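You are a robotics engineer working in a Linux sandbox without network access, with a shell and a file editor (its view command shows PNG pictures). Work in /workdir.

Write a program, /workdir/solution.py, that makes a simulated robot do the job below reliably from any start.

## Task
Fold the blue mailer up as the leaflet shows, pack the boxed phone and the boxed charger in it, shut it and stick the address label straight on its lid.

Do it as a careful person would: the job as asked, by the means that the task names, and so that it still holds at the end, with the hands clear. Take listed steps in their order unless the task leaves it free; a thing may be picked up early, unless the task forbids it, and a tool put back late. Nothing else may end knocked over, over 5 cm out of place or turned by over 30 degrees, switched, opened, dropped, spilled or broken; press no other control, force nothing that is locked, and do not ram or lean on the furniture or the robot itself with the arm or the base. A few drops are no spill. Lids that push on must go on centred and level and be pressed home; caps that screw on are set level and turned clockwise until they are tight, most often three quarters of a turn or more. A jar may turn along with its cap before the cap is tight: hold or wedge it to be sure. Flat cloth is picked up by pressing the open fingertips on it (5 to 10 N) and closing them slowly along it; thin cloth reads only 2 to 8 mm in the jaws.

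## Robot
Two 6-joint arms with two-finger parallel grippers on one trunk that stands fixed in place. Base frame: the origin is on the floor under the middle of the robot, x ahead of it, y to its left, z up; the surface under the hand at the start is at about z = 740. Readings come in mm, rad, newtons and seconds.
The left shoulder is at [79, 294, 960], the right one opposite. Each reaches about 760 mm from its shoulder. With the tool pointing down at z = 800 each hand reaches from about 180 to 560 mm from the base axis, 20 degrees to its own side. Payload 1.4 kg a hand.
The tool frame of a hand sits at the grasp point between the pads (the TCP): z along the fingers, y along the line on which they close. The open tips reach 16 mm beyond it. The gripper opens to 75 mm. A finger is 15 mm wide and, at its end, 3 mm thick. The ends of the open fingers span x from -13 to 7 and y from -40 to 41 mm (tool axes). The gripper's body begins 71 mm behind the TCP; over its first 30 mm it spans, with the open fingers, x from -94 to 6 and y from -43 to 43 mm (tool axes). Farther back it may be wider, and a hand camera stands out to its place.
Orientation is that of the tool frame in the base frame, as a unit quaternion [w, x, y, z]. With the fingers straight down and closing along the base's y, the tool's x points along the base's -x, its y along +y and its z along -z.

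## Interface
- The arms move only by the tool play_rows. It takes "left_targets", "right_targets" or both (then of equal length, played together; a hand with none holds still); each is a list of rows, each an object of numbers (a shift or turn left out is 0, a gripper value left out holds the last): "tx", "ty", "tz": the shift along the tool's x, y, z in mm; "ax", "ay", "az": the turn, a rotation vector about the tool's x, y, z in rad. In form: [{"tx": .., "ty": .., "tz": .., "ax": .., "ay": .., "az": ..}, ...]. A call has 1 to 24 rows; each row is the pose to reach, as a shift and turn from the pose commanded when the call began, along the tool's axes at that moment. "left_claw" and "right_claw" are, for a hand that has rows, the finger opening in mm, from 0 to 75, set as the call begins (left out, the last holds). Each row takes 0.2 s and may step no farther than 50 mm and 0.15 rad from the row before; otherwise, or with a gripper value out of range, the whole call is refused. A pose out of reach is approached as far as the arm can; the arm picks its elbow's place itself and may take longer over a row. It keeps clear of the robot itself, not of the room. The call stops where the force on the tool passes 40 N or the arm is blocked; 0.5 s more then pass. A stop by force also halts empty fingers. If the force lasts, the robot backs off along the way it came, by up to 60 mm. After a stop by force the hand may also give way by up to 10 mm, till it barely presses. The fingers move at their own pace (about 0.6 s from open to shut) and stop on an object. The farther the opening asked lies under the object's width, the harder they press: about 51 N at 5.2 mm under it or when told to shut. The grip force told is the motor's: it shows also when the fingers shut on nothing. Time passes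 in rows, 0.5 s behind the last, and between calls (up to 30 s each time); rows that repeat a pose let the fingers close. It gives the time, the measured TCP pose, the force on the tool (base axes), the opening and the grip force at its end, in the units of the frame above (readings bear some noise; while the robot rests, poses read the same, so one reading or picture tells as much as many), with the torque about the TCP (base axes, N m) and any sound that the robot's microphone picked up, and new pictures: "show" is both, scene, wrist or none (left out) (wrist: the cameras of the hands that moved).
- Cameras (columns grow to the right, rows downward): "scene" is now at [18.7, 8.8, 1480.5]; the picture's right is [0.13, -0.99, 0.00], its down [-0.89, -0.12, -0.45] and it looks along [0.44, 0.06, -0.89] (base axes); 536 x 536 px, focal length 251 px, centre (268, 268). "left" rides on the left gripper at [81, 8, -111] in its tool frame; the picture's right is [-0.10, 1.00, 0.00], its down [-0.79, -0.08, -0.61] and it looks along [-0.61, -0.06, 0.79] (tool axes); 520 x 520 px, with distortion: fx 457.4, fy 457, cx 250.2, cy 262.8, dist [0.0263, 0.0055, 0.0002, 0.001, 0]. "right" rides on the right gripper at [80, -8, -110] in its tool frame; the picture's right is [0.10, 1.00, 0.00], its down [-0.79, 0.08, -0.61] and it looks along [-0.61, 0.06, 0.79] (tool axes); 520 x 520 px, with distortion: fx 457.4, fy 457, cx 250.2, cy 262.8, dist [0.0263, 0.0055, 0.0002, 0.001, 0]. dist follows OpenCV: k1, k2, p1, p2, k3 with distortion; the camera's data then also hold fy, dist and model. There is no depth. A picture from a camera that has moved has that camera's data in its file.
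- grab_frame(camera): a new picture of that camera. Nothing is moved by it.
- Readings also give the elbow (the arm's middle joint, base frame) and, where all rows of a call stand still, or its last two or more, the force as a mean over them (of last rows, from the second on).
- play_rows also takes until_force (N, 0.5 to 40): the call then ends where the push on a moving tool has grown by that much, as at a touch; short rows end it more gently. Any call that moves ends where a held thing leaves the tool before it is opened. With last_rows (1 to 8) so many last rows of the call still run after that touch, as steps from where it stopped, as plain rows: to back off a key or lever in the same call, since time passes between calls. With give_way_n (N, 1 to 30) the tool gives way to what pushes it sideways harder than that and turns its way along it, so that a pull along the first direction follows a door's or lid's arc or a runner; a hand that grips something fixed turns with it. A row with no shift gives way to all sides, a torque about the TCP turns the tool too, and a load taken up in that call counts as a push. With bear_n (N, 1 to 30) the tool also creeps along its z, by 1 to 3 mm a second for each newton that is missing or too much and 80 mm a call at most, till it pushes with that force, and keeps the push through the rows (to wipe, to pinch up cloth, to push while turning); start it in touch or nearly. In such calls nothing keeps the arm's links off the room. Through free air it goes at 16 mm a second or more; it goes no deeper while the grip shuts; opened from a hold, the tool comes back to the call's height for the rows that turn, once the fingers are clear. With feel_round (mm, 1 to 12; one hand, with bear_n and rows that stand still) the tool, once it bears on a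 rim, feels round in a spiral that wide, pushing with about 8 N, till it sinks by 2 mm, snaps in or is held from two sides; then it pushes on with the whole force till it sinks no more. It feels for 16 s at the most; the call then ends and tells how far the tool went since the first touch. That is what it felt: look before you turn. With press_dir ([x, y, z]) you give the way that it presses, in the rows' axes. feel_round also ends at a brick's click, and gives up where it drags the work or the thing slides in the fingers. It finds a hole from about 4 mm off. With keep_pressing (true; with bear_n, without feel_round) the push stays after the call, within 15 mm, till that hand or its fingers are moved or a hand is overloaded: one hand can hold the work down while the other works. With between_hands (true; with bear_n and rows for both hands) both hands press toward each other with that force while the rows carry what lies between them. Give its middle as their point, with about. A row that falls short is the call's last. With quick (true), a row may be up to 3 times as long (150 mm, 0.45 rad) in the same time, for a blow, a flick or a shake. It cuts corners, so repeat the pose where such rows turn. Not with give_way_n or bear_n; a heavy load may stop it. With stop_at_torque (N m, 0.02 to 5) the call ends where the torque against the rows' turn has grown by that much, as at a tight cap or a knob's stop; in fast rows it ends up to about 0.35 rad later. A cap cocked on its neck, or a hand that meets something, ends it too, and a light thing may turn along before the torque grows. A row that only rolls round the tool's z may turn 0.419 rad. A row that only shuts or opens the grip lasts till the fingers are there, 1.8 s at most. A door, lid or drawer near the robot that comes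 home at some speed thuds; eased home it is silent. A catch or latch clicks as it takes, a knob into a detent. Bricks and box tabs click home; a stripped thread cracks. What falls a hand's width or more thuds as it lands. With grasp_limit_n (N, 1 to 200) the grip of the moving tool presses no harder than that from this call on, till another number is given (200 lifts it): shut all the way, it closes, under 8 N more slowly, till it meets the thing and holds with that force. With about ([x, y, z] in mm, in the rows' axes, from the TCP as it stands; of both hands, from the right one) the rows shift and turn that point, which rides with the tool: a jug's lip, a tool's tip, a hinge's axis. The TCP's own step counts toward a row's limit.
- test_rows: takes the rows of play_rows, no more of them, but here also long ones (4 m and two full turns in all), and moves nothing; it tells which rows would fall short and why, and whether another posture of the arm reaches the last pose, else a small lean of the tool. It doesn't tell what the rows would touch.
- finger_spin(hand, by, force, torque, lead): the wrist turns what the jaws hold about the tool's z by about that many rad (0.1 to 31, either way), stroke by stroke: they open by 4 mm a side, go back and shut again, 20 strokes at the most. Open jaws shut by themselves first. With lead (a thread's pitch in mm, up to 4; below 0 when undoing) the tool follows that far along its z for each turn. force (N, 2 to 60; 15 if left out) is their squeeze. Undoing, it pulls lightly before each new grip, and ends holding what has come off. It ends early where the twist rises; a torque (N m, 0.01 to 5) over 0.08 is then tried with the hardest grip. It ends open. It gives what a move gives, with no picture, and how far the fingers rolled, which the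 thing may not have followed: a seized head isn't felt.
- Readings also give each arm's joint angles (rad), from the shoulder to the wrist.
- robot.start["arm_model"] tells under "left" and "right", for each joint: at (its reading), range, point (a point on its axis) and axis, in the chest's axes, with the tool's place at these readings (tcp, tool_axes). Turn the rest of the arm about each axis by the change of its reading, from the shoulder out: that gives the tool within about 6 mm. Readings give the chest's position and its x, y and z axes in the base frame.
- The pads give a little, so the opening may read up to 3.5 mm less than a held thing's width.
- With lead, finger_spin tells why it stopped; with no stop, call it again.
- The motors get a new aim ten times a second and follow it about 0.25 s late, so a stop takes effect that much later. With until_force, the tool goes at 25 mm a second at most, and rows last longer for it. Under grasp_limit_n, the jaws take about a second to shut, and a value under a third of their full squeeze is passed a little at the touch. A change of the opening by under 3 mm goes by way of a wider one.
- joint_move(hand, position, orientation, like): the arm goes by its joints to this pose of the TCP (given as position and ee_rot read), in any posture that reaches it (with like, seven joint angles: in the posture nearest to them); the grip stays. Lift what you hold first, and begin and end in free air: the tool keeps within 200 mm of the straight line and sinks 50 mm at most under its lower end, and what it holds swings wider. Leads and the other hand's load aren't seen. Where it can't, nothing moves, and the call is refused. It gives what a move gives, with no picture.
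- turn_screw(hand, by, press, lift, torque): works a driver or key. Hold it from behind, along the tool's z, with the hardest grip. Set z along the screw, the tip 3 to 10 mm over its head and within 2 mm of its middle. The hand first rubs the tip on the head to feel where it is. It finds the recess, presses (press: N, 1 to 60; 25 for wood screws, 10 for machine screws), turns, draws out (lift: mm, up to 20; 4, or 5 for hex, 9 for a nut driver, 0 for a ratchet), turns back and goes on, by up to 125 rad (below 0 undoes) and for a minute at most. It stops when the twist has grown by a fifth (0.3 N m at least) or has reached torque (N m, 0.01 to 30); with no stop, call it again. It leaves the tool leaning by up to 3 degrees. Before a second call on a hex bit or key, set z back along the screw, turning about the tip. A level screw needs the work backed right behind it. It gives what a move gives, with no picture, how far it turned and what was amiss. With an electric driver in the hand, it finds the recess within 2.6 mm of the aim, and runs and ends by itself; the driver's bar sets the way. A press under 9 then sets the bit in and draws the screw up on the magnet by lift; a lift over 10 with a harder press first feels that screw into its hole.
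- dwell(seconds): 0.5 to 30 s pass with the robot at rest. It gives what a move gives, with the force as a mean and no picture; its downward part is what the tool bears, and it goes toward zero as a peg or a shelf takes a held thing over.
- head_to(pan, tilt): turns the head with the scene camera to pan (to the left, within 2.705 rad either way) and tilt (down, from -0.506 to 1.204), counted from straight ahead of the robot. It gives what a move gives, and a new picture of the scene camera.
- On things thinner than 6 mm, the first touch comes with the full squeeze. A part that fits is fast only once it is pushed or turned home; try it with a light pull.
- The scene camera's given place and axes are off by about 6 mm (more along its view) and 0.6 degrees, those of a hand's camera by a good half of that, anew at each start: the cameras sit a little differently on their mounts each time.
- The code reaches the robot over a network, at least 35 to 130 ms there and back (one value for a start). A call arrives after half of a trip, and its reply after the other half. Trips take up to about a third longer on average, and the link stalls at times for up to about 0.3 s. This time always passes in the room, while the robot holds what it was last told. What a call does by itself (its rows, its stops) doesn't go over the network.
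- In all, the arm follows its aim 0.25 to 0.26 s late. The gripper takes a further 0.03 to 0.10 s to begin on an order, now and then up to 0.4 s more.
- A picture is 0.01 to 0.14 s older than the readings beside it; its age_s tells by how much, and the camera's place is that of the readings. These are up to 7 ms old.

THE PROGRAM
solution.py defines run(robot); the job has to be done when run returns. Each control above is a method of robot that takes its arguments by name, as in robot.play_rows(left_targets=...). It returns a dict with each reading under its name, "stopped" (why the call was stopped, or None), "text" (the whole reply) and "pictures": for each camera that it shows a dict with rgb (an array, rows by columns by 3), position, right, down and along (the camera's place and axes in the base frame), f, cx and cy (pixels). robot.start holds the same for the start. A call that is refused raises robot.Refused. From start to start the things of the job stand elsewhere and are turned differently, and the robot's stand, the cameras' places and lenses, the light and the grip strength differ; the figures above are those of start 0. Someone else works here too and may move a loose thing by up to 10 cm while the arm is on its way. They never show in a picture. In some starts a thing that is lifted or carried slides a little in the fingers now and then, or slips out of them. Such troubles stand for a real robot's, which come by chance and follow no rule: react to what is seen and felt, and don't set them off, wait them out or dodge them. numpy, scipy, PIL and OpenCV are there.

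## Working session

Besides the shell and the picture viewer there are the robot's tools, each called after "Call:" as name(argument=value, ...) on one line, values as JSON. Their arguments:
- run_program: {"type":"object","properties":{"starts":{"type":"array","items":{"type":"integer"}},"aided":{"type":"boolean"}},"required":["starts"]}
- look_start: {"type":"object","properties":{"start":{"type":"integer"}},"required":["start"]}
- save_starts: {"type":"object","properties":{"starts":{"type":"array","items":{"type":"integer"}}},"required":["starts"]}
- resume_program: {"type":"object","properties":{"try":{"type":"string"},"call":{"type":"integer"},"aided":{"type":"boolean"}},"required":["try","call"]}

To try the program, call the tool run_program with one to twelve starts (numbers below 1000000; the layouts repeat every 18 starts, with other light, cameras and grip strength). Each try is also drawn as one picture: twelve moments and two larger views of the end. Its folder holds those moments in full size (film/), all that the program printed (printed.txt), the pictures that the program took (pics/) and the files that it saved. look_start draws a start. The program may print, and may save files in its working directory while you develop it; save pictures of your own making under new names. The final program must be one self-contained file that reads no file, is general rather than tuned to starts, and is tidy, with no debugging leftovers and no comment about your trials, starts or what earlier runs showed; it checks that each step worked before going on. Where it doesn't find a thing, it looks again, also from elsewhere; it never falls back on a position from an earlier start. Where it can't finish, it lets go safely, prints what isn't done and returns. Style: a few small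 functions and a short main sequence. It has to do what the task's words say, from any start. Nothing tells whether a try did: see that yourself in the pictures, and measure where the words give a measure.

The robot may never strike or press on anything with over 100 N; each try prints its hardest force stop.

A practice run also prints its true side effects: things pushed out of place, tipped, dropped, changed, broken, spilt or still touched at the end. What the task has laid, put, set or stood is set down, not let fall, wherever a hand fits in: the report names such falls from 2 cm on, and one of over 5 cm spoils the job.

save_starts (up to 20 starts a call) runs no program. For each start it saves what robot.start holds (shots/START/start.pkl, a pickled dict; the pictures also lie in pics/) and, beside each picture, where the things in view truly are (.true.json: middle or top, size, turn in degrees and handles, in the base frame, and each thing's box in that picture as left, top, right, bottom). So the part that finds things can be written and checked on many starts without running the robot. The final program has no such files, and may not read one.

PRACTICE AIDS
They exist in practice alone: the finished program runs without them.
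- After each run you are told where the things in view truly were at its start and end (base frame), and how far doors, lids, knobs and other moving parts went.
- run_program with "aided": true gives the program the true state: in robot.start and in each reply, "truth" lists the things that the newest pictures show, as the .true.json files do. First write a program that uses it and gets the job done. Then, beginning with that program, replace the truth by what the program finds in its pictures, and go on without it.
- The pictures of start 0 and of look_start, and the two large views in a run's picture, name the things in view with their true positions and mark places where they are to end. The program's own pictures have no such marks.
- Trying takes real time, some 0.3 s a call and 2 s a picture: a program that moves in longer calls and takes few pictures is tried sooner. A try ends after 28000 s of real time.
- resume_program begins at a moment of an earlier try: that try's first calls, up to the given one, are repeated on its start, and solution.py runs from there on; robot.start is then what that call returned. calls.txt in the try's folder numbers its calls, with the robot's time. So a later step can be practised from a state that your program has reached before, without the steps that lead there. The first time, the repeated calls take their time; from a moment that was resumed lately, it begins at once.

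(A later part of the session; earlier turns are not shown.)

View /workdir/v/a.png

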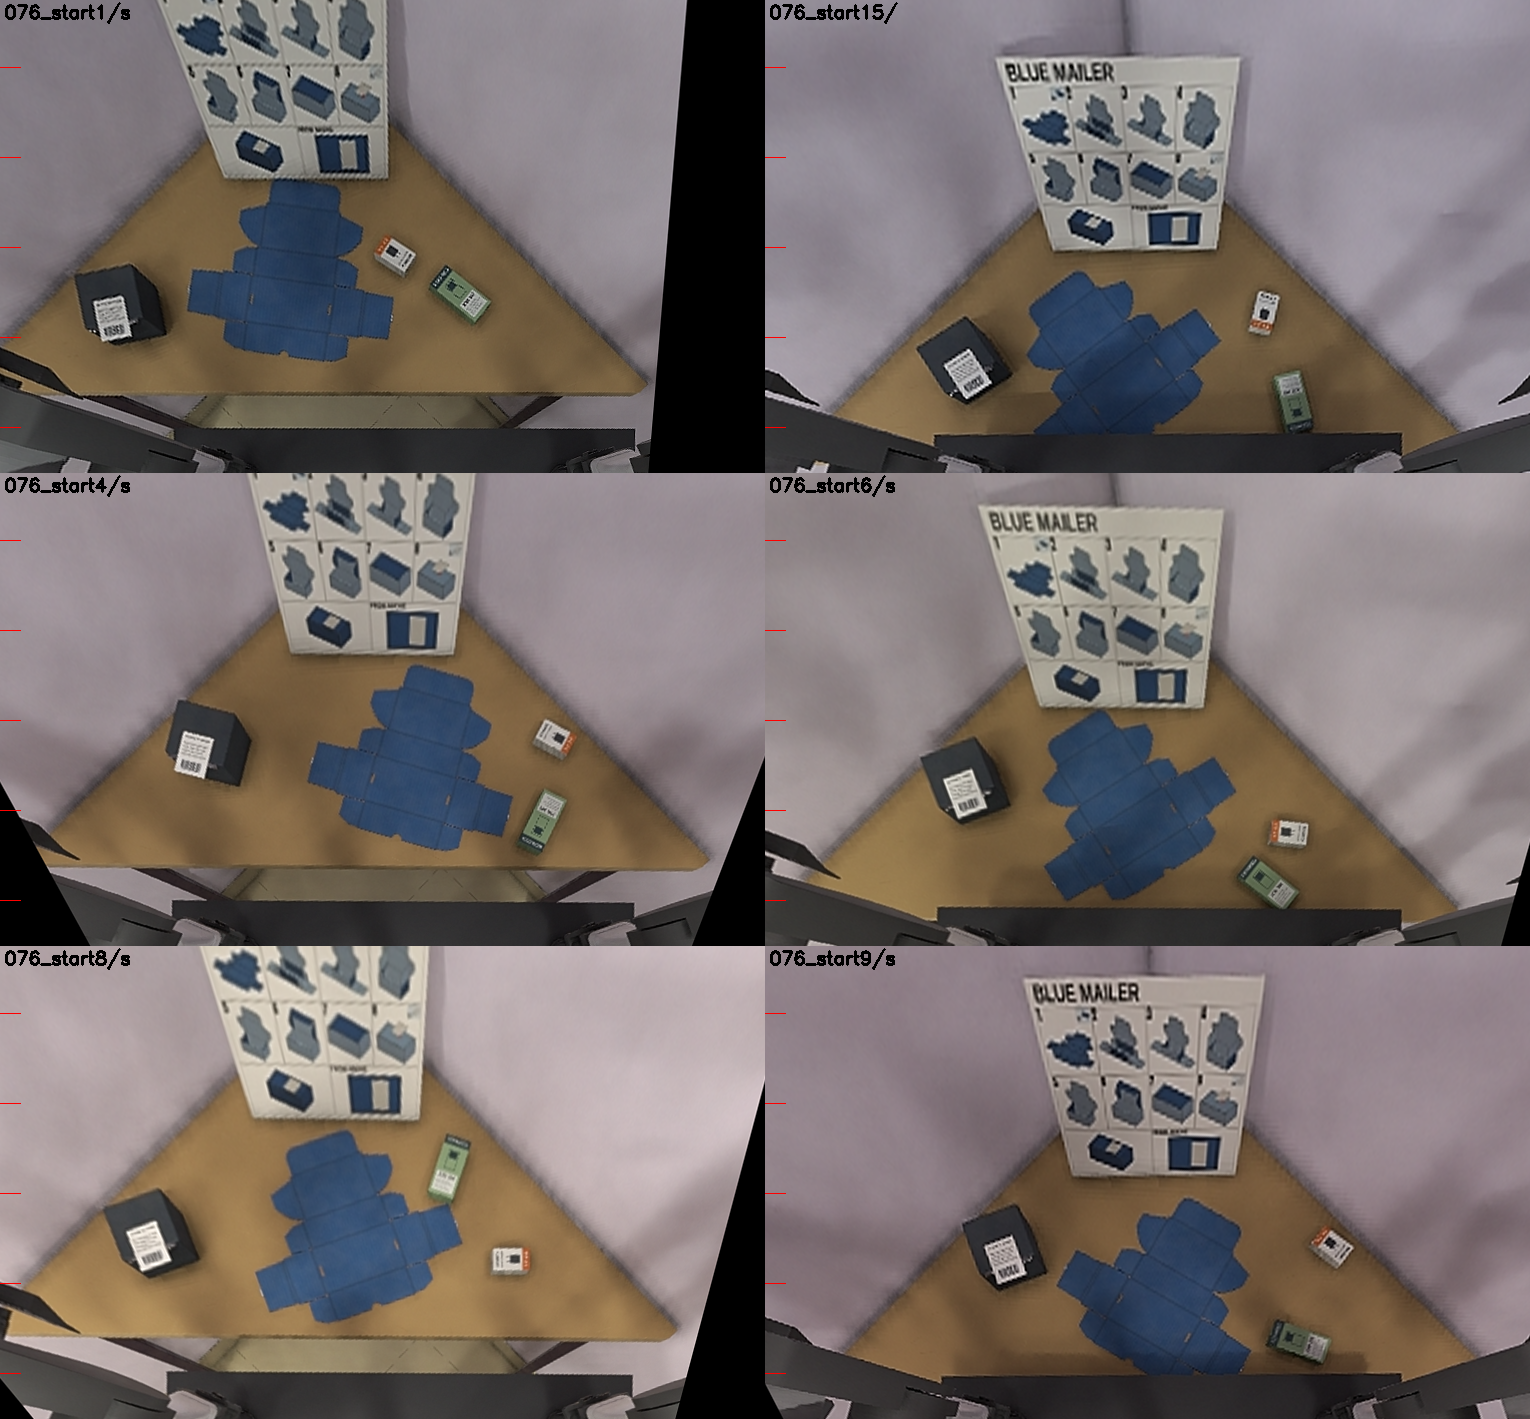

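```bash
cd /workdir && ls -la . src dev && cat src/p1_arm.py
```

```text
.:
total 52
drwxr-xr-x  9 agent agent  4096 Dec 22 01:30 .
drwxr-xr-x 22 root  root   4096 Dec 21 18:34 ..
drwxr-xr-x  3 agent agent  4096 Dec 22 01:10 dev
drwxr-xr-x  2 agent agent  4096 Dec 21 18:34 pics
drwxr-xr-x 85 agent agent  4096 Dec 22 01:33 runs
drwxr-xr-x 20 agent agent  4096 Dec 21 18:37 shots
-rw-r--r--  1 agent agent   355 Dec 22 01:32 solution.py
drwxr-xr-x  3 agent agent  4096 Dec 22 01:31 src
drwxr-xr-x  3 agent agent  4096 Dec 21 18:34 start0
drwxr-xr-x  2 agent agent  4096 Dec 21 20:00 v

dev:
total 1180
drwxr-xr-x 3 agent agent    4096 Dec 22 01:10 .
drwxr-xr-x 9 agent agent    4096 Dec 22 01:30 ..
drwxr-xr-x 2 agent agent    4096 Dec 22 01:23 __pycache__
-rw-r--r-- 1 agent agent    2049 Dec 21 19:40 box.py
-rw-r--r-- 1 agent agent    1775 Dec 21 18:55 cal.pkl
-rw-r--r-- 1 agent agent    1492 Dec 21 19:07 clr.py
-rw-r--r-- 1 agent agent     951 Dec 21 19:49 clr2.py
-rw-r--r-- 1 agent agent    6880 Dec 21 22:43 ctl.py
-rw-r--r-- 1 agent agent    2524 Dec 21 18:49 errm.py
-rw-r--r-- 1 agent agent   11929 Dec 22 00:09 exp.py
-rw-r--r-- 1 agent agent    1549 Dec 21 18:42 fitfk.py
-rw-r--r-- 1 agent agent 1049893 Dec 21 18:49 fits.pkl
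-rw-r--r-- 1 agent agent    2804 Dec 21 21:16 geo.py
-rw-r--r-- 1 agent agent    3273 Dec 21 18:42 kin.py
-rwxr-xr-x 1 agent agent     134 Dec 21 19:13 last.sh
-rw-r--r-- 1 agent agent    1468 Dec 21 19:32 lay.py
-rw-r--r-- 1 agent agent    1597 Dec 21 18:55 mkcal.py
-rw-r--r-- 1 agent agent    2997 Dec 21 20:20 opt.py
-rw-r--r-- 1 agent agent    2196 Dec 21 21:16 plan.py
-rw-r--r-- 1 agent agent    1444 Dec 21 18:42 raw.py
-rw-r--r-- 1 agent agent    1530 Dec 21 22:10 servo.py
-rw-r--r-- 1 agent agent    1589 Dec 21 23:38 srch.py
-rw-r--r-- 1 agent agent   30807 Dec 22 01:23 st.py
-rw-r--r-- 1 agent agent    1551 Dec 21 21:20 sweep_back.py
-rw-r--r-- 1 agent agent     494 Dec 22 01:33 t.py
-rw-r--r-- 1 agent agent     978 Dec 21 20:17 t2.py
-rw-r--r-- 1 agent agent    4999 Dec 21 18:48 tmpl.py
-rw-r--r-- 1 agent agent     816 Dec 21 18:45 vis0.py

src:
total 24
drwxr-xr-x 3 agent agent  4096 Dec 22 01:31 .
drwxr-xr-x 9 agent agent  4096 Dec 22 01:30 ..
drwxr-xr-x 2 agent agent  4096 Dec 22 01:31 __pycache__
-rw-r--r-- 1 agent agent 11720 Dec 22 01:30 p1_arm.py
"""Fold a mailer, pack two boxed goods in it, shut it and label it, with two soft-jointed arms.

Lengths are in mm, forces in N, joint angles in rad and all other angles in degrees.
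"""
import cv2
import numpy as np
from scipy.optimize import least_squares
from scipy.sparse.csgraph import shortest_path
from scipy.spatial.distance import cdist
from scipy.spatial.transform import Rotation

TABLE = 740.
SIDE = {'left': 1, 'right': -1}
X, Y, Z = np.eye(3)
NIL = np.zeros(3)


class Trouble(Exception):
    """A step did not go as it should."""


# ---------------------------------------------------------------- frames

def spin(vector):
    return cv2.Rodrigues(np.array(vector, float))[0]


def turn(axis, degrees):
    return spin(axis * np.radians(degrees))


def frame(R=np.eye(3), p=NIL):
    T = np.eye(4)
    T[:3, :3], T[:3, 3] = R, p
    return T


def inv(T):
    return frame(T[:3, :3].T, -T[:3, :3].T @ T[:3, 3])


def apply(T, points):
    return np.asarray(points, float) @ T[:3, :3].T + T[:3, 3]


def shift(T, x=0, y=0, z=0):
    return frame(p=[x, y, z]) @ T


def twist(v):
    return frame(spin(v[3:]), v[:3])


def untwist(T):
    return np.r_[T[:3, 3], Rotation.from_matrix(T[:3, :3]).as_rotvec()]


def blend(A, B, t):
    return frame(A[:3, :3] @ spin(untwist(inv(A) @ B)[3:] * t), A[:3, 3] + t * (B[:3, 3] - A[:3, 3]))


def gap(A, B):
    """The distance and the angle (rad) between two frames."""
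    return np.linalg.norm(untwist(inv(A) @ B).reshape(2, 3), axis=1)


def on_table(x, y, yaw=0):
    return frame(turn(Z, yaw), [x, y, TABLE])


def heading(T):
    return np.degrees(np.arctan2(T[1, 0], T[0, 0]))


def tilt(yaw, to_x=0, to_y=0):
    """Fingers down with the camera looking toward yaw, then the wrist leant toward +x and toward +y."""
    return turn(X, -to_y) @ turn(Y, to_x) @ turn(Z, yaw) @ np.diag([-1., 1, -1])


def at(point, R, jaw=0):
    """The tool frame that puts the fingertips on a point, or the one tip that stands at jaw along the tool's y."""
    return frame(R, point - R @ [0, jaw, 16])


def lookup(key, rows):
    """The other columns of a table, where its first column reads key."""
    columns = np.array(rows, float).T
    return [np.interp(key, columns[0], column) for column in columns[1:]]


# ---------------------------------------------------------------- the arms

Q_MIN = np.array([-2.583, -1.535, .4, -1.535, .035, -2.059])
Q_MAX = np.array([3.019, 2.059, 3.054, 1.535, 3.106, 2.059])
Q_MID = np.array([.4, .6, 1.5, 1., 1.57, 0])
FLANGE = np.array([[0., 0, 1], [0, 1, 0], [-1, 0, 0]])
STIFF = np.array([80, 80, 80, 10, 10, 10]) * 1e3        # N mm / rad
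DRAG = np.array([6, 16, 11, 7, 3, 8]) * 1e-3            # how far friction makes each joint lag
# The error model: joint zeros, flex under weight, gains, backlash, the arm's mount and the camera's mount.
ERROR_SPREAD = np.r_[.015, .02, .02, .03, .03, .05, 0, .002, .004, .015, .01, .01, np.full(6, .01), np.full(6, .002),
                     1, 1, 2, .01, .015, .005, 4, 4, 4, .005, .005, .005]
# Balls (x, y, z, radius) that fill one finger and the rest of the hand, in the tool frame.
FINGER = np.array([[0, 1, 12, 5], [-2, 2, 2, 7], [-1, 4, -12, 8], [-18, 4, -12, 9], [-3, 6, -30, 10], [-20, 6, -30, 10],
                   [-36, 6, -31, 10], [-8, 11, -53, 15], [-32, 11, -53, 15], [-56, 11, -55, 15]], float)
PALM = np.array([[x, y, -83, 22] for x in (-12, -44, -76) for y in (-28, 0, 28)]
                + [[-45, -47, -80, 16], [-45, 47, -80, 16], [-44, 0, -125, 33], [-44, 0, -168, 36], [88, 8, -121, 24],
                   [0, 0, -124, 9], [18, 2, -124, 9], [36, 4, -124, 9], [54, 6, -124, 9]], float)


def chain(hand, q):
    """Joint points, joint axes and the tool frame at joint angles q."""
    s = SIDE[hand]
    R0 = spin(-s * q[0] * Z)
    R3 = R0 @ spin((q[1] + q[2] + q[3] - np.pi / 2) * Y)
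    R4 = R3 @ spin(s * (q[4] - np.pi / 2) * Z)
    R5 = R4 @ spin(-s * q[5] * X)
    points = np.cumsum([[60, 300 * s, 960], R0 @ [20, 0, 0], R0 @ spin(q[1] * Y) @ [0, 0, 264],
                        R0 @ spin((q[1] + q[2] - np.pi / 2) * Y) @ [245, 0, 60], R3 @ [74, 0, 0], NIL], axis=0)
    axes = np.array([-s * Z, R0[:, 1], R0[:, 1], R0[:, 1], s * R3[:, 2], -s * R4[:, 0]])
    return points, axes, frame(R5 @ FLANGE, points[5] + R5 @ [166.3, 0, -44])


def fk(hand, q):
    return chain(hand, q)[2]


def ik(hand, T):
    """Joint angles for a tool frame; where the arm is too short, those of the stretched arm."""
    s = SIDE[hand]
    wrist = apply(T, [-44, 0, -166.3]) - [60, 300 * s, 960]
    bearing = np.arctan2(wrist[1], wrist[0])
    M = spin(-bearing * Z) @ T[:3, :3] @ FLANGE.T
    yaw, pitch = np.arcsin(np.clip(M[1, 0], -1, 1)), np.arctan2(-M[0, 0], -M[2, 0]) + np.pi / 2
    N = spin(-yaw * Z) @ spin(-pitch * Y) @ M
    out, up = np.hypot(*wrist[:2]) - 20 - 74 * np.cos(pitch), wrist[2] + 74 * np.sin(pitch)
    fore = np.hypot(245, 60)
    bend = np.arccos(np.clip((out ** 2 + up ** 2 - 264 ** 2 - fore ** 2) / (2 * 264 * fore), -1, 1))
    shoulder = np.arctan2(out, up) - np.arctan2(fore * np.sin(bend), 264 + fore * np.cos(bend))
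    elbow = bend + np.arctan2(60, 245)
    return np.array([-s * bearing, shoulder, elbow, pitch + np.pi / 2 - shoulder - elbow, np.pi / 2 + s * yaw,
                     -s * np.arctan2(N[2, 1], N[1, 1])])


def margin(hand, T):
    """How far the nearest joint is from its limit at this tool frame; below 0 when out of reach."""
    q = ik(hand, T)
    return min((q - Q_MIN).min(), (Q_MAX - q).min())


def true_tool(hand, q, way, error):
    """Where the tool truly is at motor angles q, which last ran in the directions way."""
    points, axes, T = chain(hand, q)
    weight = np.zeros(6)
    spots = [*(points[1:4] + points[2:5]) / 2, apply(T, [-35, 0, -115])]
    for spot, mass, n in zip(spots, (1.4, 1., .5, .9), (2, 3, 4, 6)):
        lever = spot - points[:n]
        weight[:n] += mass * 9.81e-3 * (axes[:n, 1] * lever[:, 0] - axes[:n, 0] * lever[:, 1])
    bent = q + error[:6] + error[6:12] * weight + error[12:18] * (q - Q_MID) + error[18:24] * way
    return frame(p=points[0]) @ twist(error[24:30]) @ frame(p=-points[0]) @ fk(hand, bent)


def read_tool(reply, hand):
    return frame(Rotation.from_quat(np.roll(reply[hand + '_ee_rot'], -1)).as_matrix(), reply[hand + '_position'])


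class Arm:
    """One arm: where it truly is (pose), where it shall be (goal), and the pose commanded for that (aim)."""

    def __init__(self, hand, reply):
        self.hand, self.error, self.way, self.load = hand, np.zeros(len(ERROR_SPREAD)), np.zeros(6), np.zeros((0, 4))
        self.read(reply)
        self.rest(read_tool(reply, hand))

    def read(self, reply):
        self.q = ik(self.hand, read_tool(reply, self.hand))
        self.width, self.grip = reply[self.hand + '_width'], reply[self.hand + '_finger_force']

    def rest(self, aim):
        self.aim, self.goal_q, self.wrench, self.sure = aim, ik(self.hand, aim), np.zeros(6), True
        self.goal = true_tool(self.hand, self.goal_q, self.way, self.error)

    @property
    def pose(self):
        return true_tool(self.hand, self.q, self.way, self.error)

    def motors(self, T):
        q = wanted = ik(self.hand, T)
        for _ in range(3):
            q = q + wanted - ik(self.hand, true_tool(self.hand, q, self.way, self.error))
        return q

    def command(self, T, wrench):
        """The aim under which the soft joints hold the tool at T while its fingertips exert the wrench."""
        q = self.motors(T)
        self.way = np.clip(self.way + (q - self.goal_q) / 1.5e-3, -1, 1)
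        self.goal, self.goal_q, self.wrench = T, q, wrench
        points, axes, tool = chain(self.hand, q)
        give = (np.cross(axes, apply(tool, 16 * Z) - points) @ wrench[:3] + axes @ wrench[3:]) / STIFF
        give /= max(1, *gap(tool, fk(self.hand, q + give)) / [92, .3])
        return fk(self.hand, np.clip(q + DRAG * self.way + give, Q_MIN + .02, Q_MAX - .02))

    def mend(self):
        """The aim that takes out what the joints still miss of their goal."""
        miss = self.goal_q - self.q
        back = (miss * self.way < 0) & (np.abs(miss) > 2e-3)
        step = miss * ((miss * self.way > 0) | back) - 1.6 * DRAG * self.way * back
        self.way = np.where(back, -self.way, self.way)
        return fk(self.hand, np.clip(ik(self.hand, self.aim) + np.clip(step, -.04, .04), Q_MIN + .02, Q_MAX - .02))

    def balls(self, q, width):
        """Balls that fill the arm when its joints truly stand at q: fingers first, the upper arm last."""
        points, axes, T = chain(self.hand, q)
        jaw = FINGER + [0, width / 2, 0, 0]
        tool = np.vstack([jaw, jaw * [1, -1, 1, 1], self.load, PALM * [1, SIDE[self.hand], 1, 1]])
        links = np.vstack([points[4] + SIDE[self.hand] * 45 * axes[4], np.linspace(points[3], points[2], 7),
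                           np.linspace(points[2], points[1], 6)[1:-1]])
        return np.vstack([np.c_[apply(T, tool[:, :3]), tool[:, 3]], np.c_[links, np.full(len(links), 40)]])

    @property
    def shape(self):
        return self.balls(ik(self.hand, self.pose), self.width)


class Rig:
    """Both arms on the robot."""

    def __init__(self, robot):
        self.robot, self.heard = robot, ''
        self.arms = {hand: Arm(hand, robot.start) for hand in SIDE}

    def play(self, hand, aims, **options):
        arm = self.arms[hand]
        rows = [dict(zip(('tx', 'ty', 'tz', 'ax', 'ay', 'az'), untwist(inv(arm.aim) @ T).tolist())) for T in aims]
        reply = self.robot.play_rows(**{hand + '_targets': rows}, **options)
        arm.aim = aims[-1]
        self.heard += reply['text']
        for each in self.arms.values():
            each.read(reply)
            if 'now the measured' in reply['text']:
                each.rest(read_tool(reply, each.hand))
        if 'out of reach' in reply['text'] and not reply['stopped']:
            arm.rest(read_tool(reply, hand))
            arm.sure = False
            raise Trouble(f'the {hand} arm could not reach')
        if reply['stopped']:
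            raise Trouble(reply['stopped'])

    def move(self, hand, path, step=10, jaws=None, hold=0, settle=0, grip=None):
        """Take a hand through a list of (true tool frame, wrench), by at most step mm a row."""
        arm = self.arms[hand]
        if min(margin(hand, T) for T, _ in path) < -.15:
            raise Trouble(f'a pose lies beyond the {hand} arm')
        aims = [arm.aim]
        for (A, f), (B, g) in zip([(arm.goal, arm.wrench)] + path, path):
            rows = int(np.ceil(max(1, *gap(A, B) / [step, min(.13, step / 100)], np.linalg.norm((g - f)[:3]) / 7) - 1e-6))
            for t in np.arange(1, rows + 1) / rows:
                last, aim = aims[-1], arm.command(blend(A, B, t), f + (g - f) * t)
                parts = int(np.ceil(max(1, *gap(last, aim) / [49, .148])))
                aims += [blend(last, aim, (k + 1) / parts) for k in range(parts)]
        aims += aims[-1:] * hold
        options = {key: float(value) for key, value in ((hand + '_claw', jaws), ('grasp_limit_n', grip)) if value is not None}
        for k in range(1, len(aims), 24):
            self.play(hand, aims[k:k + 24], **options)
        for _ in range(settle):
            self.play(hand, [arm.mend()])

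    def swing(self, hand, T):
        """Go to T by the robot's own joint move, after which the commanded pose is known exactly."""
        arm = self.arms[hand]
        quaternion = np.roll(Rotation.from_matrix(T[:3, :3]).as_quat(), 1)
        before = arm.q
        arm.read(self.robot.joint_move(hand=hand, position=T[:3, 3].tolist(), orientation=quaternion.tolist()))
        arm.way = np.clip(arm.way + (arm.q - before) / 1.5e-3, -1, 1)
        arm.rest(T)
```

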